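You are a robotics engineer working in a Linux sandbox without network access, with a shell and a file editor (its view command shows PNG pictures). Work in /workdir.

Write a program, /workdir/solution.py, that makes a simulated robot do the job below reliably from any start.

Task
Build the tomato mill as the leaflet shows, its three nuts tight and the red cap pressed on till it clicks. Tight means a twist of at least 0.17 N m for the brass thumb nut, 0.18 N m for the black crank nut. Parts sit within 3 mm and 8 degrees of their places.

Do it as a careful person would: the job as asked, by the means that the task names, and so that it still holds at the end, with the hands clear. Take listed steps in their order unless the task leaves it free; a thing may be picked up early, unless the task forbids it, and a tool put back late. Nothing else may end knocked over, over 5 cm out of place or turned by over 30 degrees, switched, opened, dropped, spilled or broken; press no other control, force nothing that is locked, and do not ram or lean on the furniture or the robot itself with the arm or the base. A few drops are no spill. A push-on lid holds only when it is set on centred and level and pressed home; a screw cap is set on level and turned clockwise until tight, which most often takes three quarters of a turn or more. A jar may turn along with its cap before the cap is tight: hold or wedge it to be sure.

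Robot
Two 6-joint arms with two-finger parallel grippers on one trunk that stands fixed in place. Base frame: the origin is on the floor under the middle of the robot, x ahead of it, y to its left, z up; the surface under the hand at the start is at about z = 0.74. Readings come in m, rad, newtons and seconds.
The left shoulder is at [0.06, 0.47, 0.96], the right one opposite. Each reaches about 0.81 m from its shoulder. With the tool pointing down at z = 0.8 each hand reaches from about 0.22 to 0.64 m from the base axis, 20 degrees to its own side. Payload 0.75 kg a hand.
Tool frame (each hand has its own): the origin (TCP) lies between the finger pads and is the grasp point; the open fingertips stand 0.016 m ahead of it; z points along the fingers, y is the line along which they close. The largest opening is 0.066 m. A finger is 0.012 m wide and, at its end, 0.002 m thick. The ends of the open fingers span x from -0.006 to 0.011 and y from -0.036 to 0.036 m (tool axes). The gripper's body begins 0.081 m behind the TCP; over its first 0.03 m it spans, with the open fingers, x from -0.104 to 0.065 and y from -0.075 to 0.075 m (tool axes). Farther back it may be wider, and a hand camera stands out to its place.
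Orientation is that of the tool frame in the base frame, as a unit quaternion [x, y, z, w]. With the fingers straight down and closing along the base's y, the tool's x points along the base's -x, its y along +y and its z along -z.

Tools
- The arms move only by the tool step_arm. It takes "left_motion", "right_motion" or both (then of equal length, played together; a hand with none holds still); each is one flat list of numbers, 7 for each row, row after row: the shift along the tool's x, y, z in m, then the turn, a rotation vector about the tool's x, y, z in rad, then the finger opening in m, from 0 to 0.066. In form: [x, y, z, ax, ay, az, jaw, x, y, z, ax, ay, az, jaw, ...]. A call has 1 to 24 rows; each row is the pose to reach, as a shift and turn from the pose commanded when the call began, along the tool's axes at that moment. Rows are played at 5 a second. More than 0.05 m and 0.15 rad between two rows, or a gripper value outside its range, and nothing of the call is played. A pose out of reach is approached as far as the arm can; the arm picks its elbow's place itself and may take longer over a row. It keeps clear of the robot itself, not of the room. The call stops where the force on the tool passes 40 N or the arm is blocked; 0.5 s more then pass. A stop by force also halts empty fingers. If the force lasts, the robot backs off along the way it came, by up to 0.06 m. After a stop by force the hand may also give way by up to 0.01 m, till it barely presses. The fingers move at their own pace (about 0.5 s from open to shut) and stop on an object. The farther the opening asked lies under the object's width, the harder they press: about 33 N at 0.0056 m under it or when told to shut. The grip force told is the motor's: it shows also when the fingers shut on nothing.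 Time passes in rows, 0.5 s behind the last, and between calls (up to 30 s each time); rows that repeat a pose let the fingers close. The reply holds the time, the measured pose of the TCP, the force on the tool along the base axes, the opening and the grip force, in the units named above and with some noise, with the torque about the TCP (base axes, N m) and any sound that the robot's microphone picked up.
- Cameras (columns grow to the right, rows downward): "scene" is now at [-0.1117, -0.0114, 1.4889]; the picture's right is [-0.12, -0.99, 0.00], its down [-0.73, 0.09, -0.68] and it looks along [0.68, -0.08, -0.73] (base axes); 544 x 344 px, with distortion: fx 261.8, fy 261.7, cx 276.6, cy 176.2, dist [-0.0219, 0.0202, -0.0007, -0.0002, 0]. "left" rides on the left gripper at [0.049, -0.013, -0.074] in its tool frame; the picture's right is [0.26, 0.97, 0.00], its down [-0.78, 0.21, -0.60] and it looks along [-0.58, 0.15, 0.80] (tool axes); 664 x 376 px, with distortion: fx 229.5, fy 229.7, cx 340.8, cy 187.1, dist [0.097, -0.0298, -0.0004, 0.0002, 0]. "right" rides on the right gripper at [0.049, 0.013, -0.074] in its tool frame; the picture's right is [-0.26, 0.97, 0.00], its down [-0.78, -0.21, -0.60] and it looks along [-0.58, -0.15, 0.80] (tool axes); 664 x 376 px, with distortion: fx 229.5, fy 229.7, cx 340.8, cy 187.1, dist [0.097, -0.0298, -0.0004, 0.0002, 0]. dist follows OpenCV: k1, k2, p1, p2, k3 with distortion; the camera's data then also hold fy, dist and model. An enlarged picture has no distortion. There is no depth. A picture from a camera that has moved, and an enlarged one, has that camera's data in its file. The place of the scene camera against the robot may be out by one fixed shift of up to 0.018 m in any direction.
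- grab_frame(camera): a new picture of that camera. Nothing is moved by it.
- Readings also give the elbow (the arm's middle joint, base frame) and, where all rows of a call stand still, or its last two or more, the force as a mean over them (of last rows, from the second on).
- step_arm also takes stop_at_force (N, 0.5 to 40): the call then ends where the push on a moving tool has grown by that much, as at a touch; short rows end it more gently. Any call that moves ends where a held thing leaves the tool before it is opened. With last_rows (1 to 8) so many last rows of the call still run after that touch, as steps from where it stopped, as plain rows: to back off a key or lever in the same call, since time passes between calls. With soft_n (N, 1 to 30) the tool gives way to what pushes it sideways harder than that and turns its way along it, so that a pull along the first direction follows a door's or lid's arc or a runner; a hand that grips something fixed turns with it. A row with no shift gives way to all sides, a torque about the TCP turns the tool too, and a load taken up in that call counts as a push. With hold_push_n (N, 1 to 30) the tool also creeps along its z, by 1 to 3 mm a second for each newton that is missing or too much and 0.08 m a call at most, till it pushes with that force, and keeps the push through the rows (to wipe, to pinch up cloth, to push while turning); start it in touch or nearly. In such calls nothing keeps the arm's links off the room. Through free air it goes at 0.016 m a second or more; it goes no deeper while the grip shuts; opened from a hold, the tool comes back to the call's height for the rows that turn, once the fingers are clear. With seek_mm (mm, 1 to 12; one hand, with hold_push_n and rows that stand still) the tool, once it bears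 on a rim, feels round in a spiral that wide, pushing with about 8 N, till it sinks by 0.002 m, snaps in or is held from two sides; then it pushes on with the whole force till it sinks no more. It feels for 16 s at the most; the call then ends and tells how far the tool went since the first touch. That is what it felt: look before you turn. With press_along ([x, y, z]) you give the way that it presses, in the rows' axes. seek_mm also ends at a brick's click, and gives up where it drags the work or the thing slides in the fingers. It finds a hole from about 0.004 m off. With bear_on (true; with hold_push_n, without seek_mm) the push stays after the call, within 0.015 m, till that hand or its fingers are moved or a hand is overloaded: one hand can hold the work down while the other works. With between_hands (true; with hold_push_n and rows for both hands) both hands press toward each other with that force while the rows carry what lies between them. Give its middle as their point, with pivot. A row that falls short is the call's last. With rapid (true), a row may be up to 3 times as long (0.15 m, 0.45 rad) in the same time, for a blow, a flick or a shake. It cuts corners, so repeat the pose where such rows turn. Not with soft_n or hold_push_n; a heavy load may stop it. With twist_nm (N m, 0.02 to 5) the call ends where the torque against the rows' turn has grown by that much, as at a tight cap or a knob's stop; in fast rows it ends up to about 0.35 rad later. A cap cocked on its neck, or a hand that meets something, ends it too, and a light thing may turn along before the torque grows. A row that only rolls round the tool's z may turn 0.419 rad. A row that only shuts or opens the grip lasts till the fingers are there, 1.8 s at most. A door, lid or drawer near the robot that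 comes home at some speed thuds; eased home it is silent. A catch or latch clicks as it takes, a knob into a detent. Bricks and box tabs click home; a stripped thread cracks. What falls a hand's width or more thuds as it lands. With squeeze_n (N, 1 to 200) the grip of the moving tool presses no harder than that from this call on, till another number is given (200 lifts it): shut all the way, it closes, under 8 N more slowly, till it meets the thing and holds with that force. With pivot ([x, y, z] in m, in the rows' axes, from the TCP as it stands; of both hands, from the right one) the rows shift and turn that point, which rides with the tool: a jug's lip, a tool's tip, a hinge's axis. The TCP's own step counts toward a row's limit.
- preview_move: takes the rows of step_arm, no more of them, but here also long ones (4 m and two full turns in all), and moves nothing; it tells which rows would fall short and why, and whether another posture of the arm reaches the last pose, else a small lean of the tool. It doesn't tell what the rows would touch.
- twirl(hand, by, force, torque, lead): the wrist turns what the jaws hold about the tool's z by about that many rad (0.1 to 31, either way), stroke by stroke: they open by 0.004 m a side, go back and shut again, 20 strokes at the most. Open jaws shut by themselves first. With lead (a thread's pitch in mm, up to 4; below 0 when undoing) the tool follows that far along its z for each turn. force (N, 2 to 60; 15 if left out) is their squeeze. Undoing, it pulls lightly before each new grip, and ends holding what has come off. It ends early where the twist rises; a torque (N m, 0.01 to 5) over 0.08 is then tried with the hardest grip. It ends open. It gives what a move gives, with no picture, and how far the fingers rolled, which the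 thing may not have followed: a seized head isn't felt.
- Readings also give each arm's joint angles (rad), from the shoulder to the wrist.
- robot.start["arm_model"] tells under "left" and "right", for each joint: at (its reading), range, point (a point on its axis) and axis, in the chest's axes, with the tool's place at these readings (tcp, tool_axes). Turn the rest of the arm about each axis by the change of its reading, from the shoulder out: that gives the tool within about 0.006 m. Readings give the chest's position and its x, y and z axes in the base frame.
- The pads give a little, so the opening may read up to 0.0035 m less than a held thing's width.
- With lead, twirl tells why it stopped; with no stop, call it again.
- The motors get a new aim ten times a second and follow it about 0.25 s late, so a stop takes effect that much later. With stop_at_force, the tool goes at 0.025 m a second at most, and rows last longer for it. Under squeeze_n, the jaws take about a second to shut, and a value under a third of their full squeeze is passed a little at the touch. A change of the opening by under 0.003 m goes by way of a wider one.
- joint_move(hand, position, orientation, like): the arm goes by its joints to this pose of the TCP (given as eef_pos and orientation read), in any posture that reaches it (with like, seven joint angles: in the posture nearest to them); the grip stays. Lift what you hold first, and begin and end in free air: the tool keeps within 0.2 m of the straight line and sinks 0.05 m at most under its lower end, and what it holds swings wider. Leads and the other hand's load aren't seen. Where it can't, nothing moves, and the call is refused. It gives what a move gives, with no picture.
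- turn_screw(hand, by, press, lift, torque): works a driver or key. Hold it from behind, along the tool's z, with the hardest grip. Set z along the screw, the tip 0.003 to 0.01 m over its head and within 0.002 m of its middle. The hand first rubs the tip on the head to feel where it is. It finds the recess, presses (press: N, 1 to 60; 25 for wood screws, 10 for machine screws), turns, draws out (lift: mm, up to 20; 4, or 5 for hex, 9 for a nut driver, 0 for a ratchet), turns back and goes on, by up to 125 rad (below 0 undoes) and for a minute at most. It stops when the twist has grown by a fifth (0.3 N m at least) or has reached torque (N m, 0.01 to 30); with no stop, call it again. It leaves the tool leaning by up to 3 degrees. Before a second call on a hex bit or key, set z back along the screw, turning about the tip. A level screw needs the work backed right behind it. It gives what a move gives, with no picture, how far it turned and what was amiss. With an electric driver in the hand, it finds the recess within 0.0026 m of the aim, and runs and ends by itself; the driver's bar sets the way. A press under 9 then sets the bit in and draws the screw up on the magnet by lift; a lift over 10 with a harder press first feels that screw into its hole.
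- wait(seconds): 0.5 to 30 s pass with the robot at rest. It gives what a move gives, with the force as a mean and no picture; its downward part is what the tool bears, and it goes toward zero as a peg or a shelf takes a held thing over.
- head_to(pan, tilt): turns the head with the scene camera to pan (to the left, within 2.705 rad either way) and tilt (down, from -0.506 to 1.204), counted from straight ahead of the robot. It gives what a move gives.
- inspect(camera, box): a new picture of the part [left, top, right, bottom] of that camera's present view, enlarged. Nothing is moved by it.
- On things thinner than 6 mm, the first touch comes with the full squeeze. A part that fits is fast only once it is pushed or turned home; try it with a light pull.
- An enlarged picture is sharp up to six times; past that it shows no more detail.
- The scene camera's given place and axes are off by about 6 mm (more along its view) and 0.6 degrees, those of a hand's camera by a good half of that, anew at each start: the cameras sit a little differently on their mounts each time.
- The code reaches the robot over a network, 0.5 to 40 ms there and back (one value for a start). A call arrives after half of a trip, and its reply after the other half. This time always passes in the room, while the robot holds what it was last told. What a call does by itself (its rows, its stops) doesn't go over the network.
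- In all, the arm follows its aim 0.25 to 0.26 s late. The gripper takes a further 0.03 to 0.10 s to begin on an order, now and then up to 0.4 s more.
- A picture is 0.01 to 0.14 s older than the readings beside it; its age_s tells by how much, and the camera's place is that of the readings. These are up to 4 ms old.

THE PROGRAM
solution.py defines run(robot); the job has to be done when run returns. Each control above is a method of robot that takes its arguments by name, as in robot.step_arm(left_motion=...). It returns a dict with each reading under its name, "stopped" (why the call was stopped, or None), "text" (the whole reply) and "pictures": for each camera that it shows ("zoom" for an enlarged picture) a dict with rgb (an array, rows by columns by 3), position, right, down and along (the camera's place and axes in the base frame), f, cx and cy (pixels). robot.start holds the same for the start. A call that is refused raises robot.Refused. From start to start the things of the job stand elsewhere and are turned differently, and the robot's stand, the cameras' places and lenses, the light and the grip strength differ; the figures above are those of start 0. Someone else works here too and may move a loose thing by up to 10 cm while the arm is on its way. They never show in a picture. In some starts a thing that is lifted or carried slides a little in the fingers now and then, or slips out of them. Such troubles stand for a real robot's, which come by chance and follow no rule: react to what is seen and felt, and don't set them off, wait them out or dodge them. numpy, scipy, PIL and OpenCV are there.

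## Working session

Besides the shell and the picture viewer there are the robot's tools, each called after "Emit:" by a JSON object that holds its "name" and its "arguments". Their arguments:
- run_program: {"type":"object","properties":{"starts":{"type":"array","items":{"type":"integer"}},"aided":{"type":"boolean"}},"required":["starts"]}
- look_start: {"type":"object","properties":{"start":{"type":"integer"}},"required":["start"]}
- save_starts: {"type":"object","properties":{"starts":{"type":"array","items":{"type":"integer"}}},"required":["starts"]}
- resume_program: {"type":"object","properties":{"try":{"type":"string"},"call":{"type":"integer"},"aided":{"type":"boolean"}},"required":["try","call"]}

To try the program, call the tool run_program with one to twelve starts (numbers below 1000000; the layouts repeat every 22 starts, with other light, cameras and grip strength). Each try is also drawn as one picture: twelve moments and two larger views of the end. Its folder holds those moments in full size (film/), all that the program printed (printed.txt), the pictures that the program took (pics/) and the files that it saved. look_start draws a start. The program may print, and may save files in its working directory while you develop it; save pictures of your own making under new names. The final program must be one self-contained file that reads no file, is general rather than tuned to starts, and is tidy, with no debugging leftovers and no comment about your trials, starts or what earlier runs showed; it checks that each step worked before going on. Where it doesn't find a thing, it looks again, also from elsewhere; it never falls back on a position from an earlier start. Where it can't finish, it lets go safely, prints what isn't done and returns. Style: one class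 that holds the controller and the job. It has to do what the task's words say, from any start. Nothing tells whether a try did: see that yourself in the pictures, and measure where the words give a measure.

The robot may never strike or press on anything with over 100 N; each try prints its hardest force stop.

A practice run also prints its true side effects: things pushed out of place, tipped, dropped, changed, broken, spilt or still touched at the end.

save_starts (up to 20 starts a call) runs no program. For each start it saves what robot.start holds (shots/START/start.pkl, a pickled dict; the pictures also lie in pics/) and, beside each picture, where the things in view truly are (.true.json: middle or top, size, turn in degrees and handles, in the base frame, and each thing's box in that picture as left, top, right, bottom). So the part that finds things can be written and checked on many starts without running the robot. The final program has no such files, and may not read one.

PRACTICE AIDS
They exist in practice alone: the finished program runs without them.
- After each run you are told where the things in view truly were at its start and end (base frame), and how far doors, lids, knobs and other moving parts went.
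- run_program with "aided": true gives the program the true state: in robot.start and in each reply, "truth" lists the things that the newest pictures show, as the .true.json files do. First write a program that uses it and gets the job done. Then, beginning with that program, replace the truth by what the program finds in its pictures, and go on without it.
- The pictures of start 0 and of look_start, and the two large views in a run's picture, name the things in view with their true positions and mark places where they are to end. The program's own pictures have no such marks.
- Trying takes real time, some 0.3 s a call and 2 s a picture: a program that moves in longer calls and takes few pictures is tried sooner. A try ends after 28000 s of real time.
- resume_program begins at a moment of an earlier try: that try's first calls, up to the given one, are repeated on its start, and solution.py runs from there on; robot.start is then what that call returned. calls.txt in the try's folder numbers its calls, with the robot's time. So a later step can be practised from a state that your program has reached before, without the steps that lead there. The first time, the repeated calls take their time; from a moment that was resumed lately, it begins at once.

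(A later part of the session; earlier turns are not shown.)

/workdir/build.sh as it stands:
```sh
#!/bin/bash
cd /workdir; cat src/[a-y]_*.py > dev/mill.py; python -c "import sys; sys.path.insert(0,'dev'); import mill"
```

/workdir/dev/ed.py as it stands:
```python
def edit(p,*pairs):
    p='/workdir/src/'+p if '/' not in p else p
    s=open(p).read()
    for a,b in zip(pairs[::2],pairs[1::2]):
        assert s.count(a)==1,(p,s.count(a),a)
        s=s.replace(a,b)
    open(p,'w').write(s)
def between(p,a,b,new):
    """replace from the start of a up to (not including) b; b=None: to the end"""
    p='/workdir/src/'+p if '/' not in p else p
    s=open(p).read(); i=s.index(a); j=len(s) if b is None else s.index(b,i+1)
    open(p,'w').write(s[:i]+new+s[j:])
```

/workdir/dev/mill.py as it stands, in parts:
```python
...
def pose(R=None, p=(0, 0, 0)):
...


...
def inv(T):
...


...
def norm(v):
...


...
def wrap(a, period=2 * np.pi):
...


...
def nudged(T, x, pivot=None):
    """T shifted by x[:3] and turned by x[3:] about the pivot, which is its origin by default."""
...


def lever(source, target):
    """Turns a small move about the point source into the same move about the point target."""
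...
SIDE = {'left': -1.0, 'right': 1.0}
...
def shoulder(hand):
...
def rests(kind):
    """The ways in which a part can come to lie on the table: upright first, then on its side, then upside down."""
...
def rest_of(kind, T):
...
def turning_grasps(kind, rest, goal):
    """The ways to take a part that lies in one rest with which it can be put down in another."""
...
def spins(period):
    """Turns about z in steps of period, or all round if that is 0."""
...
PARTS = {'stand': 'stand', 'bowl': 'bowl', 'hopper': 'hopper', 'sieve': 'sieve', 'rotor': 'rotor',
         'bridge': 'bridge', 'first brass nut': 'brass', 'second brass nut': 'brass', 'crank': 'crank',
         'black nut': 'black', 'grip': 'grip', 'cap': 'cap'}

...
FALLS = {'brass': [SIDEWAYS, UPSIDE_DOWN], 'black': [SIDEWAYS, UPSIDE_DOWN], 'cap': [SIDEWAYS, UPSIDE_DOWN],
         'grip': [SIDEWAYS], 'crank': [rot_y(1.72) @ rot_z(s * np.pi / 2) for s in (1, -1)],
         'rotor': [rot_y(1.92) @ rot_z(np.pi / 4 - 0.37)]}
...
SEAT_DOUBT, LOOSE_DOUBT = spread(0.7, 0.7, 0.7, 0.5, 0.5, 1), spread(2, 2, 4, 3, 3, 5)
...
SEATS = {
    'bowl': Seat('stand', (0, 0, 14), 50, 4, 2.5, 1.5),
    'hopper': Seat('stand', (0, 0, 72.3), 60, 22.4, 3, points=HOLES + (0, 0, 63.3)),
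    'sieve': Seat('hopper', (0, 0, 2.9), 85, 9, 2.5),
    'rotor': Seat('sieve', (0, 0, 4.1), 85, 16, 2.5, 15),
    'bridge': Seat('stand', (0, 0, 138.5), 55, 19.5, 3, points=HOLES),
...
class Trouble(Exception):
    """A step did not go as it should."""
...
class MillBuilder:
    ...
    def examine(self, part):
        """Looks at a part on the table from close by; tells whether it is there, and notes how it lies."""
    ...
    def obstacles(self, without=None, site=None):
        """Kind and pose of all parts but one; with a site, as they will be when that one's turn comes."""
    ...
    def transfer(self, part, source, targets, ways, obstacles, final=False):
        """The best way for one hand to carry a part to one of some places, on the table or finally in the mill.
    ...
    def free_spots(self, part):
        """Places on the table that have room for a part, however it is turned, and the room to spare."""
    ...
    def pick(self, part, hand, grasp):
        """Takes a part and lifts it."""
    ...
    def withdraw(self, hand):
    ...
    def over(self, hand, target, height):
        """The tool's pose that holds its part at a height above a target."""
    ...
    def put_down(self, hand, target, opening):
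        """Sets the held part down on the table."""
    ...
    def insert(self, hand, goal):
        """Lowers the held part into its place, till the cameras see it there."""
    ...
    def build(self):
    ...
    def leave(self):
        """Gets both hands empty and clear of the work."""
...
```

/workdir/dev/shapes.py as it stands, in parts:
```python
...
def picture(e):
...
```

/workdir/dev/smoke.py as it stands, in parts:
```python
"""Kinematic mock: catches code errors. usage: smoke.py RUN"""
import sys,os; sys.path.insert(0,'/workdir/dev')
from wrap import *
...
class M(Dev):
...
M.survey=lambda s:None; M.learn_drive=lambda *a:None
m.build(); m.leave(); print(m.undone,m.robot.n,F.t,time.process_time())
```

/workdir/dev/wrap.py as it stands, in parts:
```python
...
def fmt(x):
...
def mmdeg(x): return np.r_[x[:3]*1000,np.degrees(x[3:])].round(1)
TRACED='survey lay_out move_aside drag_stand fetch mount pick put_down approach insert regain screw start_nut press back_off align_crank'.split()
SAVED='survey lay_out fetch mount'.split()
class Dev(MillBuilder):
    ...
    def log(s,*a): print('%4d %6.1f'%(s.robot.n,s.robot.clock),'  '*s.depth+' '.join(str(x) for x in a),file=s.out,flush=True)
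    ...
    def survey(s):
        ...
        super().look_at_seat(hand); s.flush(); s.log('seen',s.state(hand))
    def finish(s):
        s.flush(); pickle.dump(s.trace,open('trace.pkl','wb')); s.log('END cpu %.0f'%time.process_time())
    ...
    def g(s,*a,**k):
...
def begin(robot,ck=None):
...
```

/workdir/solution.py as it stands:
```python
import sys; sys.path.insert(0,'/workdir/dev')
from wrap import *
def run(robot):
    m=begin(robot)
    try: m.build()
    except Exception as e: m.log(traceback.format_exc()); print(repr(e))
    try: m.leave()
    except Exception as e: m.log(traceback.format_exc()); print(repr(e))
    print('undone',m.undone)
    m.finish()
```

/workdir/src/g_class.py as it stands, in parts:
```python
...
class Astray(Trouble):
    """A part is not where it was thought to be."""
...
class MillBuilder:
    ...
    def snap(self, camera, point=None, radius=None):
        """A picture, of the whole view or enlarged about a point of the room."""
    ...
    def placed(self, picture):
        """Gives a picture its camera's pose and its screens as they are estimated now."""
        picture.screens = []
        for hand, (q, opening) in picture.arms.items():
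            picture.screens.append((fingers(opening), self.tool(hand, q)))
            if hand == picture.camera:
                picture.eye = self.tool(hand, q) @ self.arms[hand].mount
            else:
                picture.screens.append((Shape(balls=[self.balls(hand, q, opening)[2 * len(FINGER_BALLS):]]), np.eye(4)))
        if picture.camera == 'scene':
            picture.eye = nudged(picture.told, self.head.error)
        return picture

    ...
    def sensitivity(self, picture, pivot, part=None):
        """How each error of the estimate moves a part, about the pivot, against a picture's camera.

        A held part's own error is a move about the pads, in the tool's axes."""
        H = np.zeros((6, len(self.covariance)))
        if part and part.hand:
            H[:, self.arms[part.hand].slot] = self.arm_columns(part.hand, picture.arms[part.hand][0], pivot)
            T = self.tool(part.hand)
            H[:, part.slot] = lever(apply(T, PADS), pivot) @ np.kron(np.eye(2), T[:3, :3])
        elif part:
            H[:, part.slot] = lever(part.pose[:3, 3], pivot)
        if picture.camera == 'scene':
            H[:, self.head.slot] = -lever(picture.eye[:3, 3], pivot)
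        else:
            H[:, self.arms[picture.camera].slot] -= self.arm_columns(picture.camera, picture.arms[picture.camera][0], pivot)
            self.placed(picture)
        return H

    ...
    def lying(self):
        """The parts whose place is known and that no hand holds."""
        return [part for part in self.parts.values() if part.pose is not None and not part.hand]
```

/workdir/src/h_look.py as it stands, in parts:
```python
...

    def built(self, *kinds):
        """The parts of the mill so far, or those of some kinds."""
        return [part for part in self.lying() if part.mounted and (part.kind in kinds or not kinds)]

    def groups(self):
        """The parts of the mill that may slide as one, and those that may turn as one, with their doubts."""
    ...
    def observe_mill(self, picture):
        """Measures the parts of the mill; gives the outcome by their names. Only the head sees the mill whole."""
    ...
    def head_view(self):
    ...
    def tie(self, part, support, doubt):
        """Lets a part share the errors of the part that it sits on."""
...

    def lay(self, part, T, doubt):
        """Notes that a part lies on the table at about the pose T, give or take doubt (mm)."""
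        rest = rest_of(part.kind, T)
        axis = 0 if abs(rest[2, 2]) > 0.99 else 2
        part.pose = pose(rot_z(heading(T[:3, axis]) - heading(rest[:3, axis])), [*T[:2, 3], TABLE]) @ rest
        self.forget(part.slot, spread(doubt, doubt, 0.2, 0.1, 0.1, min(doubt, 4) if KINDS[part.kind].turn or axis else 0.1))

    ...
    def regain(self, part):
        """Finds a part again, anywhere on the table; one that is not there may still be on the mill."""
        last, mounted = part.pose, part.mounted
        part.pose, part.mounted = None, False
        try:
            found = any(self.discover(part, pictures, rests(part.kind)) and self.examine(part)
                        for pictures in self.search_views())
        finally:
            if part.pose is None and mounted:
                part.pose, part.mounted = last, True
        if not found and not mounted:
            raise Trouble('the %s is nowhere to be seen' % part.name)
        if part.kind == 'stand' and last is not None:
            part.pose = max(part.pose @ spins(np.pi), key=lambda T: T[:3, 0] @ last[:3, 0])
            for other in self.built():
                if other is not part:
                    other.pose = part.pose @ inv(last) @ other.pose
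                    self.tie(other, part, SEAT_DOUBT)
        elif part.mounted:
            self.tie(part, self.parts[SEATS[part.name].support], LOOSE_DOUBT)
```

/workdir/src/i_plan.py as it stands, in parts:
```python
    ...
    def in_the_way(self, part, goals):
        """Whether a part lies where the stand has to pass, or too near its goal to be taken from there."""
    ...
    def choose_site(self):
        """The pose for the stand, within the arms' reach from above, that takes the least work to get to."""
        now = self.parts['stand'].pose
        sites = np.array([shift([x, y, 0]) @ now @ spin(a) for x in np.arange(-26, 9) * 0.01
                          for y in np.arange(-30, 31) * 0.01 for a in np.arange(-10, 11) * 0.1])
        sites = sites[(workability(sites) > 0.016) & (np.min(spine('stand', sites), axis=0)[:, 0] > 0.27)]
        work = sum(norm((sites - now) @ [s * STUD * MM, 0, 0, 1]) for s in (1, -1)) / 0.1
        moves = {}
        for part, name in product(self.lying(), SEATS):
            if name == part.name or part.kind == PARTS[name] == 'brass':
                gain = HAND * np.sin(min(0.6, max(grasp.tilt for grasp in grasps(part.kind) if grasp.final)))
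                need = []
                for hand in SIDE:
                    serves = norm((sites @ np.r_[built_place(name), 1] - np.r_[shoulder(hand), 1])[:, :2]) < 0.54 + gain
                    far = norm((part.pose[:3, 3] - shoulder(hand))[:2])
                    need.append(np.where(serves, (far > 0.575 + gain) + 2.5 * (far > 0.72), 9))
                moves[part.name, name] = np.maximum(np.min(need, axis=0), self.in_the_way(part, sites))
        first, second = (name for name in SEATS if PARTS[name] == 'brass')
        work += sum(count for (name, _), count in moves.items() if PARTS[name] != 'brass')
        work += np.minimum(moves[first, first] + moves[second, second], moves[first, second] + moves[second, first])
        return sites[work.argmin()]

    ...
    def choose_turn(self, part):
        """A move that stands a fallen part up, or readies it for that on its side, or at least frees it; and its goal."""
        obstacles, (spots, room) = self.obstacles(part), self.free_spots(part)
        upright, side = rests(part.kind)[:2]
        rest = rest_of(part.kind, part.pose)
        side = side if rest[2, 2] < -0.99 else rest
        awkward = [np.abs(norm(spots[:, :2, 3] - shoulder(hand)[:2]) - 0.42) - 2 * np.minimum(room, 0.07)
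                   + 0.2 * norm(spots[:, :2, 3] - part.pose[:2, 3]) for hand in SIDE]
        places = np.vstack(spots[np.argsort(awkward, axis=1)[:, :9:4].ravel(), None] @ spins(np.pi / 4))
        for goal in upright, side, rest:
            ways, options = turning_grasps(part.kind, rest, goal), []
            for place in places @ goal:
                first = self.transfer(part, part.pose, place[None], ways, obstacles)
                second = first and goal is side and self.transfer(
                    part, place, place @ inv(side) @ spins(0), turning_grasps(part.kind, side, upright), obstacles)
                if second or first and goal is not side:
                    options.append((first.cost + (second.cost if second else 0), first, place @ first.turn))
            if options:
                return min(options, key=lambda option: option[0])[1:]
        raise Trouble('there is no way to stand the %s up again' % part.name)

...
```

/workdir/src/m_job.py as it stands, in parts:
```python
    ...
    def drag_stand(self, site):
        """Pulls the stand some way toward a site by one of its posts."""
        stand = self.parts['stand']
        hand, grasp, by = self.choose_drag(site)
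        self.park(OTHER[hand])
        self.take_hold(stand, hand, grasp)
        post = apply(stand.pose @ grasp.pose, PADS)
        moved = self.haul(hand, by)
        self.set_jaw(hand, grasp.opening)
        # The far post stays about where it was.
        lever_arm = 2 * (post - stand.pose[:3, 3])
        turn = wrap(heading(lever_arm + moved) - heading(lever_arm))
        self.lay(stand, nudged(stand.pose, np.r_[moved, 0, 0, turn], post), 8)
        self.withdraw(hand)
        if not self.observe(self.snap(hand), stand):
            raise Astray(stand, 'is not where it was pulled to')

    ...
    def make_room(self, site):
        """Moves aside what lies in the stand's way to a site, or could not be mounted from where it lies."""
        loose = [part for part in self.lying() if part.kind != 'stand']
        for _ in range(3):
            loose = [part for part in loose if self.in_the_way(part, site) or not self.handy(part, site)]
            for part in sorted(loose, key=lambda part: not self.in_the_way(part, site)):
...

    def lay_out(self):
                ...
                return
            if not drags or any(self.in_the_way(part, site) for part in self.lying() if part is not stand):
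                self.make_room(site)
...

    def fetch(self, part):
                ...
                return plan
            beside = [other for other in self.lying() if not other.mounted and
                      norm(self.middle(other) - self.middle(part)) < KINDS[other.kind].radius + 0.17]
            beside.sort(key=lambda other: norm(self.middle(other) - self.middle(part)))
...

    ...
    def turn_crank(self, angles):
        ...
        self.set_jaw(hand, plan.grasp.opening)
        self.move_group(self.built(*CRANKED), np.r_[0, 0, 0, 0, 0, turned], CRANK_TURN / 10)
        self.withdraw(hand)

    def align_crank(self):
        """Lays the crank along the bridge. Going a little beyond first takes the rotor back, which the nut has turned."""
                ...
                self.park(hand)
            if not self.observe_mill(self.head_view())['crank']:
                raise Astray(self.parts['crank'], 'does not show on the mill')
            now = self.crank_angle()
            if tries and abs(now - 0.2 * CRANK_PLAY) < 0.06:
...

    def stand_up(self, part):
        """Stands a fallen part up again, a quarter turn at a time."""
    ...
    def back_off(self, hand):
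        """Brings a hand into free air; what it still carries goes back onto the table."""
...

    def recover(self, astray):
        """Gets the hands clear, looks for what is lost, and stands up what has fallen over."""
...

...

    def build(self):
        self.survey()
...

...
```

```bash
cd /workdir; cat > /tmp/e2.py <<'EOF'
import sys; sys.path.insert(0,'/workdir/dev')
from ed import *
between('m_job.py',"    def recover","    def build",'''    def get_clear(self):
        for hand in sorted(SIDE, key=lambda hand: bool(self.arms[hand].held)):
            self.back_off(hand)
        if self.parts['stand'].mounted:
            self.observe_mill(self.head_view())

    def put_in_order(self, astray):
        """Looks for what is lost, and stands up what has fallen over."""
        for part in self.parts.values():
            if part.pose is None or part is astray:
                self.regain(part)
        for part in self.loose():
            self.stand_up(part)

    def persist(self, step, *args):
        """Does a step; after a trouble the hands get clear, things are put in order, and the step begins anew."""
        astray, times = None, 0
        for attempt in range(8):
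            try:
                if attempt:
                    self.get_clear()
                # What is missed on the mill gets a second look before the table is searched for it.
                self.put_in_order(astray if astray and (times > 1 or not astray.mounted) else None)
                return step(*args)
            except Trouble as trouble:
                print('Trouble:', trouble)
                last, part = trouble, getattr(trouble, 'part', None)
                astray, times = part, times + 1 if part is astray else 1
        raise last

''')
edit('m_job.py',
"""            if not self.observe_mill(self.head_view())['crank']:
                raise Astray(self.parts['crank'], 'does not show on the mill')
""","""            self.observe_mill(self.head_view())
""",
"""CRANK_TURN / 10)
        self.withdraw(hand)
""","""CRANK_TURN / 10)
        self.withdraw(hand)
        self.observe_mill(self.snap(hand))
""",
"loose = [part for part in self.lying() if part.kind != 'stand']","loose = self.loose()",
"any(self.in_the_way(part, site) for part in self.lying() if part is not stand)","any(self.in_the_way(part, site) for part in self.loose())",
"""            beside = [other for other in self.lying() if not other.mounted and
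                      norm(""","""            beside = [other for other in self.loose()
                      if norm(""",
"""        self.lay(stand, nudged(stand.pose, np.r_[moved, 0, 0, turn], post), 8)
""","""        last = stand.pose
        self.lay(stand, nudged(last, np.r_[moved, 0, 0, turn], post), 8)
        self.follow_stand(last)
""")
edit('g_class.py',
"""            H[:, self.head.slot] = -lever(""","""            picture.eye = nudged(picture.told, self.head.error)
            H[:, self.head.slot] = -lever(""",
"""if part.pose is not None and not part.hand]
""",'''if part.pose is not None and not part.hand]

    def loose(self):
        """The parts on the table that are still to be mounted."""
        return [part for part in self.lying() if not part.mounted and part.kind != 'stand']

    def built(self, *kinds):
        """The parts of the mill so far, or those of some kinds."""
        return [part for part in self.lying() if part.mounted and (part.kind in kinds or not kinds)]

''')
edit('h_look.py','''    def built(self, *kinds):
        """The parts of the mill so far, or those of some kinds."""
        return [part for part in self.lying() if part.mounted and (part.kind in kinds or not kinds)]

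''','',
"""            for other in self.built():
                if other is not part:
                    other.pose = part.pose @ inv(last) @ other.pose
                    self.tie(other, part, SEAT_DOUBT)
""","""            self.follow_stand(last)
""",
"""    def lay(self""",'''    def follow_stand(self, last):
        """Lets what is mounted go along with the stand, which has moved from the pose last."""
        stand = self.parts['stand']
        for part in self.built():
            if part is not stand:
                part.pose = stand.pose @ inv(last) @ part.pose
                self.tie(part, stand, SEAT_DOUBT)

    def lay(self''')
edit('i_plan.py',"for part, name in product(self.lying(), SEATS):","for part, name in product(self.loose(), SEATS):",
"""        for goal in upright, side, rest:
""","""        for goal, halfway in (upright, False), (side, True), (rest, False):
""","first and goal is side and self","first and halfway and self","first and goal is not side:","first and not halfway:",
"""        work += np.minimum(moves[first, first] + moves[second, second], moves[first, second] + moves[second, first])
""","""        work += np.minimum(*(moves.get((first, a), 0) + moves.get((second, b), 0)
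                             for a, b in ((first, second), (second, first))))
""")
edit('/workdir/dev/wrap.py',"back_off align_crank'","back_off align_crank examine stand_up turn_crank'")
EOF
python /tmp/e2.py && ./build.sh && time python dev/smoke.py 028_start38; tail -25 /tmp/smoke/log.txt | cut -c1-200
cat > dev/r1.py <<'EOF'
from data import *
for k in FALLS:
    R=rests(k); print(k,[(r[2].round(3)) for r in R])
    for a in R:
        print('   ',[ [round(g.tilt,1) for g in turning_grasps(k,a,b)] for b in R])
EOF
cd dev; python r1.py | sed 's/np.float64//g' | tr -d '()' | cut -c1-330
```

```text
[] 582 913.900000000052 13.666263349
 532  844.1 mount cap
 532  844.1   fetch cap
 532  844.1     pick cap right G(tilt 0.15)
 539  855.0       settle 1 [-0.1 -0.2 -0.   0.2 -0.1 -0. ]
 540  856.9       settle 0 [-0.1 -0.1 -0.1 -0.   0.   0. ]
 542  860.1   -> T(0.0 right G(tilt 0.15))
 542  860.1   approach right [0. 0. 0.]
 547  869.4     seen off [-0.  -0.1 30.1] tilt 0.0 yaw -40.0 F [0. 0. 0.] w 17.3
 547  869.4   -> .
 547  869.4   insert right .
 548  871.1     seen off [-0.  -0.1 16.4] tilt 0.0 yaw -40.0 F [0. 0. 0.] w 17.3
 548  871.1     settle 0 [-0.  -0.1  0.1 -0.   0.   0. ]
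 559  881.2     sink off [-0.  -0.1 12.2] tilt 0.4 yaw -40.0 F [0. 0. 0.] w 17.3 :: v-0.0,-0.1,10.7|0 v-0.0,-0.1,9.2|0 v-0.0,-0.0,7.7|0 v-0.0,-0.0,6.2|0 v0.0,0.0,3.2|0 v0.0,0.1,1.2|0 v0.0,0.1,0.0|1 v-
 559  881.2     seen off [-0.8 -1.8  0. ] tilt 1.6 yaw -40.0 F [0.  0.  7.6] w 17.3
 559  881.2   press right
 563  885.3   SITS cap off [0. 0. 0.] tilt 0.0 yaw -40.0
 563  885.3 align_crank
 567  893.1   turn_crank [0.16 0.03]
 572  900.9     settle 1 [-0.1 -0.1  0.1  0.2 -0.1  0. ]
 573  902.8     settle 0 [-0.  -0.1  0.1 -0.   0.   0. ]
 575  904.8     settle 0 [-0.  -0.1  0.1 -0.   0.   0. ]
 576  905.9     settle 0 [-0.  -0.1  0.1 -0.   0.   0. ]
 579  907.3     GROUP crank [0.  0.  0.  0.  0.  1.9]
 582  913.9 back_off left
 582  913.9 back_off right
brass [array[0., 0., 1., 0.], array[-1.  ,  0.  ,  0.  ,  0.01], array[-0.  ,  0.  , -1.  ,  0.01]]
    [[-0.8, -0.7, -0.6, -0.5, -0.4, -0.3, -0.2, -0.1, 0.0, 0.1, 0.2, 0.3, 0.4, 0.5, 0.6, 0.7, 0.8, 0.9, 1.0, -0.8, -0.7, -0.6, -0.5, -0.4, -0.3, -0.2, -0.1, 0.0, 0.1, 0.2, 0.3, 0.4, 0.5, 0.6, 0.7, 0.8, 0.9, 1.0], [0.8, 0.9, 1.0, -0.8, -0.7, -0.6, -0.5], []]
    [[-0.8, -0.7, -0.6, 0.8, 0.9, 1.0], [-0.8, -0.7, -0.6, -0.5, -0.4, -0.3, -0.2, -0.1, 0.0, 0.1, 0.2, 0.3, 0.4, 0.5, 0.6, 0.7, 0.8, 0.9, 1.0, -0.8, -0.7, -0.6, -0.5, -0.4, -0.3, -0.2, -0.1, 0.0, 0.1, 0.2, 0.3, 0.4, 0.5, 0.6, 0.7, 0.8, 0.9, 1.0], []]
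    [[], [-0.7, -0.6, -0.5, 0.8, 0.9, 1.0], [-0.7, -0.6, -0.5, -0.4, -0.3, -0.2, -0.1, 0.0, 0.1, 0.2, 0.3, 0.4, 0.5, 0.6, 0.7, 0.8, 0.9, 1.0, -0.7, -0.6, -0.5, -0.4, -0.3, -0.2, -0.1, 0.0, 0.1, 0.2, 0.3, 0.4, 0.5, 0.6, 0.7, 0.8, 0.9, 1.0]]
black [array[0., 0., 1., 0.], array[-1.  ,  0.  ,  0.  ,  0.01], array[-0.  ,  0.  , -1.  ,  0.01]]
    [[-0.8, -0.7, -0.6, -0.5, -0.4, -0.3, -0.2, -0.1, 0.0, 0.1, 0.2, 0.3, 0.4, 0.5, 0.6, 0.7, 0.8, 0.9, 1.0, -0.8, -0.7, -0.6, -0.5, -0.4, -0.3, -0.2, -0.1, 0.0, 0.1, 0.2, 0.3, 0.4, 0.5, 0.6, 0.7, 0.8, 0.9, 1.0], [0.8, 0.9, 1.0, -0.8, -0.7, -0.6, -0.5], []]
    [[-0.8, -0.7, -0.6, 0.8, 0.9, 1.0], [-0.8, -0.7, -0.6, -0.5, -0.4, -0.3, -0.2, -0.1, 0.0, 0.1, 0.2, 0.3, 0.4, 0.5, 0.6, 0.7, 0.8, 0.9, 1.0, -0.8, -0.7, -0.6, -0.5, -0.4, -0.3, -0.2, -0.1, 0.0, 0.1, 0.2, 0.3, 0.4, 0.5, 0.6, 0.7, 0.8, 0.9, 1.0], [0.9, 1.0]]
    [[], [-0.7, -0.6, -0.5, 0.8, 0.9, 1.0], [-0.7, -0.6, -0.5, -0.4, -0.3, -0.2, -0.1, 0.0, 0.1, 0.2, 0.3, 0.4, 0.5, 0.6, 0.7, 0.8, 0.9, 1.0, -0.7, -0.6, -0.5, -0.4, -0.3, -0.2, -0.1, 0.0, 0.1, 0.2, 0.3, 0.4, 0.5, 0.6, 0.7, 0.8, 0.9, 1.0]]
cap [array[0., 0., 1., 0.], array[-1.  ,  0.  ,  0.  ,  0.01], array[-0.  ,  0.  , -1.  ,  0.01]]
    [[-0.8, -0.7, -0.6, -0.5, -0.4, -0.3, -0.2, -0.1, 0.0, 0.1, 0.2, 0.3, 0.4, 0.5, 0.6, 0.7, 0.8, 0.9, 1.0, -0.8, -0.7, -0.6, -0.5, -0.4, -0.3, -0.2, -0.1, 0.0, 0.1, 0.2, 0.3, 0.4, 0.5, 0.6, 0.7, 0.8, 0.9, 1.0], [0.8, 0.9, 1.0, -0.8, -0.7, -0.6], []]
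    [[-0.8, -0.7, -0.6, 0.8, 0.9, 1.0], [-0.8, -0.7, -0.6, -0.5, -0.4, -0.3, -0.2, -0.1, 0.0, 0.1, 0.2, 0.3, 0.4, 0.5, 0.6, 0.7, 0.8, 0.9, 1.0, -0.8, -0.7, -0.6, -0.5, -0.4, -0.3, -0.2, -0.1, 0.0, 0.1, 0.2, 0.3, 0.4, 0.5, 0.6, 0.7, 0.8, 0.9, 1.0], []]
    [[], [-0.7, -0.6, 0.8, 0.9, 1.0], [-0.7, -0.6, -0.5, -0.4, -0.3, -0.2, -0.1, 0.0, 0.1, 0.2, 0.3, 0.4, 0.5, 0.6, 0.7, 0.8, 0.9, 1.0, -0.7, -0.6, -0.5, -0.4, -0.3, -0.2, -0.1, 0.0, 0.1, 0.2, 0.3, 0.4, 0.5, 0.6, 0.7, 0.8, 0.9, 1.0]]
grip [array[0., 0., 1., 0.], array[-1.  ,  0.  ,  0.  ,  0.01]]
    [[-0.8, -0.7, -0.6, -0.5, -0.4, -0.3, -0.2, -0.1, 0.0, 0.1, 0.2, 0.3, 0.4, 0.5, 0.6, 0.7, 0.8, 0.9, 1.0, 1.1, -0.8, -0.7, -0.6, -0.5, -0.4, -0.3, -0.2, -0.1, 0.0, 0.1, 0.2, 0.3, 0.4, 0.5, 0.6, 0.7, 0.8, 0.9, 1.0, 1.1], [0.8, 0.9, 1.0, 1.1, -0.8, -0.7, -0.6, -0.5]]
    [[-0.8, -0.7, -0.6, -0.5, 0.7, 0.8, 0.9, 1.0], [-0.8, -0.7, -0.6, -0.5, -0.4, -0.3, -0.2, -0.1, 0.0, 0.1, 0.2, 0.3, 0.4, 0.5, 0.6, 0.7, 0.8, 0.9, 1.0, -0.8, -0.7, -0.6, -0.5, -0.4, -0.3, -0.2, -0.1, 0.0, 0.1, 0.2, 0.3, 0.4, 0.5, 0.6, 0.7, 0.8, 0.9, 1.0]]
crank [array[0., 0., 1., 0.], array[-0.  ,  0.99, -0.15,  0.01], array[-0.  , -0.99, -0.15,  0.01]]
    [[-0.9, -0.8, -0.7, -0.6, -0.5, -0.4, -0.3, -0.2, -0.1, 0.0, 0.1, 0.2, 0.3, 0.4, 0.5, 0.6, 0.7, 0.8, 0.9, 1.0, 1.1, -0.9, -0.8, -0.7, -0.6, -0.5, -0.4, -0.3, -0.2, -0.1, 0.0, 0.1, 0.2, 0.3, 0.4, 0.5, 0.6, 0.7, 0.8, 0.9, 1.0, 1.1], [], []]
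    [[-0.7, -0.6, -0.5, 0.8, 0.9, 1.0], [-0.7, -0.6, -0.5, -0.4, -0.3, -0.2, -0.1, 0.0, 0.1, 0.2, 0.3, 0.4, 0.5, 0.6, 0.7, 0.8, 0.9, 1.0, -0.7, -0.6, -0.5, -0.4, -0.3, -0.2, -0.1, 0.0, 0.1, 0.2, 0.3, 0.4, 0.5, 0.6, 0.7, 0.8, 0.9, 1.0], []]
    [[-0.7, -0.6, -0.5, 0.8, 0.9, 1.0], [], [-0.7, -0.6, -0.5, -0.4, -0.3, -0.2, -0.1, 0.0, 0.1, 0.2, 0.3, 0.4, 0.5, 0.6, 0.7, 0.8, 0.9, 1.0, -0.7, -0.6, -0.5, -0.4, -0.3, -0.2, -0.1, 0.0, 0.1, 0.2, 0.3, 0.4, 0.5, 0.6, 0.7, 0.8, 0.9, 1.0]]
rotor [array[0., 0., 1., 0.], array[-0.86,  0.38, -0.34,  0.04]]
    [[-0.9, -0.8, -0.7, -0.6, -0.5, -0.4, -0.3, -0.2, -0.1, 0.0, 0.1, 0.2, 0.3, 0.4, 0.5, 0.6, 0.7, 0.8, 0.9, 1.0, 1.1, -0.9, -0.8, -0.7, -0.6, -0.5, -0.4, -0.3, -0.2, -0.1, 0.0, 0.1, 0.2, 0.3, 0.4, 0.5, 0.6, 0.7, 0.8, 0.9, 1.0, 1.1], [1.1, -0.9]]
    [[-0.8, -0.7, -0.6, -0.5, 0.8, 0.9, 1.0, 1.1], [-0.8, -0.7, -0.6, -0.5, -0.4, -0.3, -0.2, -0.1, 0.0, 0.1, 0.2, 0.3, 0.4, 0.5, 0.6, 0.7, 0.8, 0.9, 1.0, 1.1, -0.8, -0.7, -0.6, -0.5, -0.4, -0.3, -0.2, -0.1, 0.0, 0.1, 0.2, 0.3, 0.4, 0.5, 0.6, 0.7, 0.8, 0.9, 1.0, 1.1]]
real	0m13.597s
user	0m13.585s
sys	0m0.159s
```

```bash
cd /workdir; cat > dev/fall.py <<'EOF'
import sys; sys.path.insert(0,'/workdir/dev')
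from wrap import *
def topple(m,part,goal,then=None):
    kind=part.kind; obstacles,(spots,room)=m.obstacles(part),m.free_spots(part); rest=rest_of(kind,part.pose)
    awkward=[np.abs(norm(spots[:,:2,3]-shoulder(h)[:2])-0.42)-2*np.minimum(room,0.07)+0.2*norm(spots[:,:2,3]-part.pose[:2,3]) for h in SIDE]
    places=np.vstack(spots[np.argsort(awkward,axis=1)[:,:9:4].ravel(),None]@spins(np.pi/4)); O=[]
    for place in places@goal:
        a=m.transfer(part,part.pose,place[None],turning_grasps(kind,goal,rest),obstacles)
        b=a and then is not None and m.transfer(part,place,place@inv(goal)@spins(0)@then,turning_grasps(kind,then,goal),obstacles)
        if a and (b or then is None): O.append((a.cost+(b.cost if b else 0),a,place@a.turn))
    if not O: raise Trouble('no topple')
    _,plan,T=min(O,key=lambda o:o[0]); m.log('TOPPLE',part.name,fmt(plan))
    m.pick(part,plan.hand,plan.grasp); m.put_down(plan.hand,T,plan.grasp.opening)
def test(m,names):
    m.persist(lambda:None)
    for name in names:
        p=m.parts[name]; R=rests(p.kind)
        try:
            topple(m,p,R[1],R[2] if len(R)>2 and p.kind!='crank' else None)
            if len(R)>2 and p.kind!='crank': topple(m,p,R[2])
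        except Trouble as e: m.log('topple failed',e); m.get_clear()
        p.pose=None
        try: m.persist(lambda:None)
        except Trouble as e: m.log('FAILED',e); m.get_clear(); del m.parts[name]
def run(robot):
    m=begin(robot)
    try:
        m.survey(); test(m,['first brass nut','cap','black nut','grip','crank','rotor'])
    except Exception as e: m.log(traceback.format_exc()); print(repr(e))
    m.finish()
EOF
python - <<'EOF'
import sys; sys.path.insert(0,'/workdir/dev')
from ed import *
edit('/workdir/dev/wrap.py',"    def finish(s):",'''    def examine(s,part):
        old=mill.locate; got=[]
        def spy(picture,name,point,rest):
            f=old(picture,name,point,rest); got.append(f); s.lastpic=(picture,name,point); return f
        mill.locate=spy
        try: r=super().examine(part)
        finally: mill.locate=old
        p,name,point=s.lastpic; pickle.dump((dict(rgb=p.rgb,f=p.f,centre=p.centre,eye=p.eye,screens=p.screens),name,point),open('ex_%04d.pkl'%s.robot.n,'wb'))
        s.log('EXAMINED',part.name,['%.2f/%d a%.2f'%(f.fit.share,f.fit.count,f.score) if f.fit else None for f in got],None if part.pose is None else part.pose[2,:3].round(1)); return r
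    def finish(s):''')
edit('/workdir/dev/smoke.py',"m.build(); m.leave()","""if len(sys.argv)>2:
    import fall; M.examine=lambda s,p:True
    for n in ['first brass nut','cap','black nut','grip','crank','rotor']:
        p=m.parts[n]; R=rests(p.kind); t=time.process_time()
        try:
            fall.topple(m,p,R[1],R[2] if len(R)>2 and p.kind!='crank' else None)
            if len(R)>2 and p.kind!='crank': fall.topple(m,p,R[2])
            print(n,p.pose[2].round(3),end=' '); m.stand_up(p); print(p.pose[2].round(3),time.process_time()-t)
        except Trouble as e: print(n,e); m.get_clear()
    sys.exit()
m.build(); m.leave()""")
EOF
time python dev/smoke.py 028_start38 fall; grep -v settle /tmp/smoke/log.txt | cut -c1-140 | head -70
```

```text
first brass nut [-0.    0.   -1.    0.75] [0.   0.   1.   0.74] 6.66773889
cap [-0.    0.   -1.    0.75] [0.   0.   1.   0.74] 4.3327854630000004
black nut [-0.    0.   -1.    0.75] [0.   0.   1.   0.74] 4.875492207000001
grip [-1.    0.    0.    0.75] [0.   0.   1.   0.74] 0.9761330499999978
crank [-0.    0.99 -0.15  0.75] [0.   0.   1.   0.74] 0.46912238099999826
rotor [-0.86  0.38 -0.34  0.78] [0.   0.   1.   0.74] 0.6708669960000009
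   0    0.0 TOPPLE first brass nut T(1.1 left G(tilt -0.70))
   0    0.0 pick first brass nut left G(tilt -0.70)
   8   12.9 put_down left [478.  525.  752.6] 0.0409
  15   26.7 TOPPLE first brass nut T(0.5 left G(tilt -0.70))
  15   26.7 pick first brass nut left G(tilt -0.70)
  23   39.4 put_down left [503. 525. 753.] 0.0409
  29   51.5 stand_up first brass nut
  29   51.5   pick first brass nut left G(tilt 0.90)
  37   64.6   put_down left [428.  525.  752.6] 0.0409
  44   79.4   pick first brass nut left G(tilt 0.90)
  52   92.3   put_down left [478. 525. 740.] 0.0409
  58  104.4 TOPPLE cap T(0.5 right G(tilt -0.70))
  58  104.4 pick cap right G(tilt -0.70)
  68  121.0 put_down right [ 474.  -525.   748.7] 0.0333
  75  137.6 TOPPLE cap T(0.5 right G(tilt 0.90))
  75  137.6 pick cap right G(tilt 0.90)
  84  153.6 put_down right [ 499.  -525.   752.8] 0.0333
  91  166.6 stand_up cap
  91  166.6   pick cap right G(tilt 0.90)
  99  176.1   put_down right [ 449.  -600.   748.7] 0.0333
 106  191.1   pick cap right G(tilt 0.90)
 114  204.4   put_down right [ 449. -600.  740.] 0.0333
 121  217.4 TOPPLE black nut T(0.8 right G(tilt 0.90))
 121  217.4 pick black nut right G(tilt 0.90)
 129  231.1 put_down right [ 479. -225.  754.] 0.0435
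 136  247.7 TOPPLE black nut T(0.8 right G(tilt 0.90))
 136  247.7 pick black nut right G(tilt 0.90)
 144  261.0 put_down right [ 454. -225.  754.] 0.0435
 150  273.1 stand_up black nut
 150  273.1   pick black nut right G(tilt -0.70)
 159  289.1   put_down right [ 479. -250.  754.] 0.0435
 166  303.9   pick black nut right G(tilt -0.70)
 175  319.1   put_down right [ 454. -200.  740.] 0.0435
 181  330.8 TOPPLE grip T(0.3 right G(tilt -0.70))
 181  330.8 pick grip right G(tilt -0.70)
 189  340.9 put_down right [ 478.  -275.   752.7] 0.0410
 195  353.0 stand_up grip
 195  353.0   pick grip right G(tilt -0.70)
 203  362.5   put_down right [ 478. -275.  740.] 0.0410
 209  374.4 TOPPLE crank T(4.6 right G(tilt 1.00))
 209  374.4 pick crank right G(tilt 1.00)
 217  388.1 put_down right [ 509.  -450.   751.2] 0.0249
 224  401.9 stand_up crank
 224  401.9   pick crank right G(tilt 0.90)
 232  411.4   put_down right [ 484. -450.  740.] 0.0249
 239  425.4 TOPPLE rotor T(0.9 left G(tilt -0.70))
 239  425.4 pick rotor left G(tilt -0.70)
 249  441.6 put_down left [460.  300.  777.9] 0.0268
 256  456.6 stand_up rotor
 256  456.6   pick rotor left G(tilt -0.70)
 264  466.3   put_down left [460. 250. 740.] 0.0268
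real	0m18.335s
user	0m18.497s
sys	0m0.024s
```

```bash
cd /workdir; python - <<'EOF'
import sys; sys.path.insert(0,'/workdir/dev')
from ed import *
edit('i_plan.py',"+ 0.2 * norm(spots[:, :2, 3] - part.pose[:2, 3]) for hand in SIDE]","+ 0.2 * norm(spots[:, :2, 3] - part.pose[:2, 3]) + 0.2 * np.abs(spots[:, 1, 3]) for hand in SIDE]")
EOF
./build.sh; cp dev/fall.py solution.py
```

```text
(no output)
```

Emit:
{"name": "run_program", "arguments": {"starts": [34,13], "aided": true}}

```text
start 34: the program ran to its end; ended at 159 s after 105 calls; force stops 1, the hardest at 42 N; side effects: mill nut is still touched; picture: runs/029_start34/film.png
truly, at the start (base frame, m): tomato mill stand middle [0.418, -0.058, 0.819], turned -84.0 degrees; sauce bowl middle [0.281, 0.147, 0.766], turned 175.0 degrees; mill hopper middle [0.38, -0.505, 0.773], turned -14.0 degrees; sieve disc middle [0.369, 0.3, 0.75], turned 88.0 degrees; mill rotor middle [0.488, 0.248, 0.786], turned -171.0 degrees; mill bridge middle [0.239, -0.054, 0.745], turned -97.0 degrees; mill crank middle [0.478, -0.264, 0.767], turned -170.0 degrees; wooden grip middle [0.579, -0.21, 0.758], turned 156.0 degrees; brass thumb nut middle [0.275, 0.309, 0.746], turned 119.0 degrees; brass thumb nut middle [0.538, -0.092, 0.746], turned 76.0 degrees; black crank nut middle [0.301, -0.145, 0.747], turned -113.0 degrees; red grip cap middle [0.491, -0.321, 0.747], turned -158.0 degrees; tomato mill leaflet middle [0.75, -0.042, 0.873], turned -85.0 degrees
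truly, at the end (base frame, m): tomato mill stand middle [0.418, -0.058, 0.819], turned -84.0 degrees; sauce bowl middle [0.281, 0.147, 0.766], turned 175.0 degrees; mill hopper middle [0.38, -0.505, 0.773], turned -14.0 degrees; sieve disc middle [0.369, 0.3, 0.75], turned 88.0 degrees; mill rotor middle [0.488, 0.248, 0.786], turned -171.0 degrees; mill bridge middle [0.239, -0.054, 0.745], turned -97.0 degrees; mill crank middle [0.478, -0.264, 0.767], turned -170.0 degrees; wooden grip middle [0.579, -0.21, 0.758], turned 156.0 degrees; brass thumb nut middle [0.275, 0.309, 0.746], turned 119.0 degrees; brass thumb nut middle [0.354, -0.264, 0.752], turned -97.0 degrees; black crank nut middle [0.301, -0.145, 0.747], turned -113.0 degrees; red grip cap middle [0.491, -0.321, 0.747], turned -158.0 degrees; tomato mill leaflet middle [0.75, -0.042, 0.873], turned -85.0 degrees
Trouble('there is no place to put the first brass nut down')

start 13: the program ran to its end; ended at 162 s after 105 calls; force stops 1, the hardest at 44 N; side effects: mill nut is still touched; picture: runs/029_start13/film.png
truly, at the start (base frame, m): tomato mill stand middle [0.525, 0.263, 0.819], turned -150.0 degrees; sauce bowl middle [0.312, 0.247, 0.766], turned 101.0 degrees; mill hopper middle [0.394, -0.245, 0.773], turned -60.0 degrees; sieve disc middle [0.488, 0.478, 0.75], turned 82.0 degrees; mill rotor middle [0.559, 0.053, 0.786], turned 99.0 degrees; mill bridge middle [0.286, 0.023, 0.745], turned -76.0 degrees; mill crank middle [0.635, -0.102, 0.767], turned -78.0 degrees; wooden grip middle [0.332, 0.359, 0.758], turned 101.0 degrees; brass thumb nut middle [0.286, 0.439, 0.746], turned -41.0 degrees; brass thumb nut middle [0.397, -0.437, 0.746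], turned -31.0 degrees; black crank nut middle [0.574, -0.28, 0.747], turned -16.0 degrees; red grip cap middle [0.614, -0.191, 0.747], turned 0.0 degrees
truly, at the end (base frame, m): tomato mill stand middle [0.525, 0.263, 0.819], turned -150.0 degrees; sauce bowl middle [0.312, 0.247, 0.766], turned 101.0 degrees; mill hopper middle [0.394, -0.245, 0.773], turned -60.0 degrees; sieve disc middle [0.488, 0.478, 0.75], turned 82.0 degrees; mill rotor middle [0.559, 0.053, 0.786], turned 99.0 degrees; mill bridge middle [0.286, 0.023, 0.745], turned -76.0 degrees; mill crank middle [0.635, -0.102, 0.767], turned -78.0 degrees; wooden grip middle [0.332, 0.359, 0.758], turned 101.0 degrees; brass thumb nut middle [0.286, 0.439, 0.746], turned -41.0 degrees; brass thumb nut middle [0.493, -0.523, 0.753], turned -25.0 degrees; black crank nut middle [0.574, -0.28, 0.747], turned -16.0 degrees; red grip cap middle [0.614, -0.191, 0.747], turned 0.0 degrees
Trouble('there is no place to put the first brass nut down')
```

```bash
cd /workdir; ls runs | tail -3
```

```text
028_start38
029_start13
029_start34
```

```bash
cd /workdir; for s in 34 13; do W=230 ./lg 029_start$s 60 | head -40; done; python mont.py v/a.jpg 3 0.55 $(ls runs/029_start34/ov/*.jpg | tail -3) $(ls runs/029_start13/ov/*.jpg | tail -3)
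```

```text
68  stand_up bowl
68  stand_up hopper
68  stand_up sieve
68  stand_up rotor
68  stand_up bridge
68  stand_up first brass nut
68  stand_up second brass nut
68  stand_up crank
68  stand_up black nut
68  stand_up grip
68  stand_up cap
68  TOPPLE first brass nut T(1.1 right G(tilt -0.70))
68  pick first brass nut right G(tilt -0.70)
72  see r brass*0 0.79/142
74  see r stand 0.94/284 1.2 -0.6 0.6 -0 -0.1 0.1; bowl 0.93/41 0.9 -1.1 0.9 0.3 0.1 -0; sieve 0.76/17 ; brass 0.89/57 0.9 1.7 -1.8 0 0 -0; brass 0.80/25
76  see r brass 0.85/234
76  settle 1 [ 0.2 -0.4 0.6 0.1 -0.2 -0.2]
77  settle 0 [-0.1 -0.6 0.5 -0. -0.1 -0. ]
80  see r brass*0 0.90/194
80  put_down right [ 353. -275. 752.6] 0.0409
85  see r brass*0 0.92/189
89  see r brass 0.82/234 1 -1.3 -0.9 0.2 0.3 -0.3
89  TOPPLE first brass nut T(1.2 right G(tilt -0.70))
89  pick first brass nut right G(tilt -0.70)
93  see r brass*0 0.66/133 0.7 -1 -0.9 -0.1 -0 0.2
95  see r hopper 0.87/103 -1.3 -0.5 0.9 -0.1 0.5 -0.1; crank 0.95/92 0.5 1 0.1 0.1 -0 -0; brass 0.64/50 1.8 -2.2 -1.3 -0 -0 -0; grip 0.75/36 2 -0.1 -0.4 0 -0 0
97  see r brass 0.72/212 1.3 -1.2 -1.3 -0.3 -0.3 0.2
97  settle 1 [-0.6 -0. 0.5 -0. 0.1 -0. ]
99  settle 1 [-0.7 -0.2 -0.4 -0. 0.1 0.1]
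102  see r brass*2 0.83/175 0.1 0.4 0 1.1 -3.6 1.3
102  put_down right [ 328. -250. 753.] 0.0409
103  ! stopped in row 18 (right hand): the force on the tool passed its limit at 42 N (the readings are from after the stop); the commanded pose is now the measured one []
103  TROUBLE Trouble the right arm was stopped: stopped in row 18 (right hand): the force on the tool passed its limit at 42 N (the readings are from after the stop); the commanded pose is now the measured one
103  topple failed the right arm was stopped: stopped in row 18 (right hand): the force on the tool passed its limit at 42 N (the readings are from after the stop); the commanded pose is now the measured one
103  back_off left
103  back_off right
105  TROUBLE Trouble there is no place to put the first brass nut down
105  Traceback (most recent call last):
105  END cpu 25
68  stand_up bowl
68  stand_up hopper
68  stand_up sieve
68  stand_up rotor
68  stand_up bridge
68  stand_up first brass nut
68  stand_up second brass nut
68  stand_up crank
68  stand_up black nut
68  stand_up grip
68  stand_up cap
68  TOPPLE first brass nut T(0.3 right G(tilt 0.90))
68  pick first brass nut right G(tilt 0.90)
72  see r brass*0 0.82/137 -2.1 -0.6 -2.7 -0.1 0.3 0
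74  see r brass 0.75/52 -0.5 -0.2 -1 0 -0 0
76  see r brass 0.77/205 -0.8 -0.2 -2.7 -0 0.2 0
76  settle 1 [ 0.1 0.2 0.2 -0.1 -0.1 -0. ]
77  settle 0 [ 0. 0.2 -0.1 -0. 0.2 -0.1]
80  see r brass*1 0.83/167 -0.8 -0.4 -1.9 -3.5 3 1.1
80  put_down right [ 478. -525. 752.6] 0.0409
85  see r brass*0 0.82/171 -0.1 -1.1 -0 -0.6 -0.2 0.1
89  see r brass 0.79/186 -2.1 -1.5 -1.3 -0 0.1 3
89  TOPPLE first brass nut T(0.5 right G(tilt -0.70))
89  pick first brass nut right G(tilt -0.70)
94  see r brass*0 0.71/129 -1.7 0.3 -2.8 0.2 0.1 0.1
96  see r stand 0.83/87 0 0.1 -2.9 -0.2 0.1 0; hopper 0.84/76 -0.6 1.4 -0.9 0.2 -0 -0; NO sieve 0.38/32 ; rotor 0.69/55 ; brass 0.68/50 -0.1 2.7 -1.9 0.1 0 0
98  see r brass 0.75/215
98  settle 1 [0.2 0.6 0.1 0.2 0.1 0.3]
99  settle 0 [-0.4 -0.2 0.1 0.1 0. 0.1]
102  see r brass*0 0.81/172 0.2 -0.5 0.5 0.9 0.1 -0.4
102  put_down right [ 478. -525. 753.] 0.0409
103  ! stopped in row 23 (right hand): the force on the tool passed its limit at 44 N (the readings are from after the stop); the commanded pose is now the measured one []
103  TROUBLE Trouble the right arm was stopped: stopped in row 23 (right hand): the force on the tool passed its limit at 44 N (the readings are from after the stop); the commanded pose is now the measured one
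103  topple failed the right arm was stopped: stopped in row 23 (right hand): the force on the tool passed its limit at 44 N (the readings are from after the stop); the commanded pose is now the measured one
103  back_off left
103  back_off right
105  TROUBLE Trouble there is no place to put the first brass nut down
105  Traceback (most recent call last):
105  END cpu 27
```

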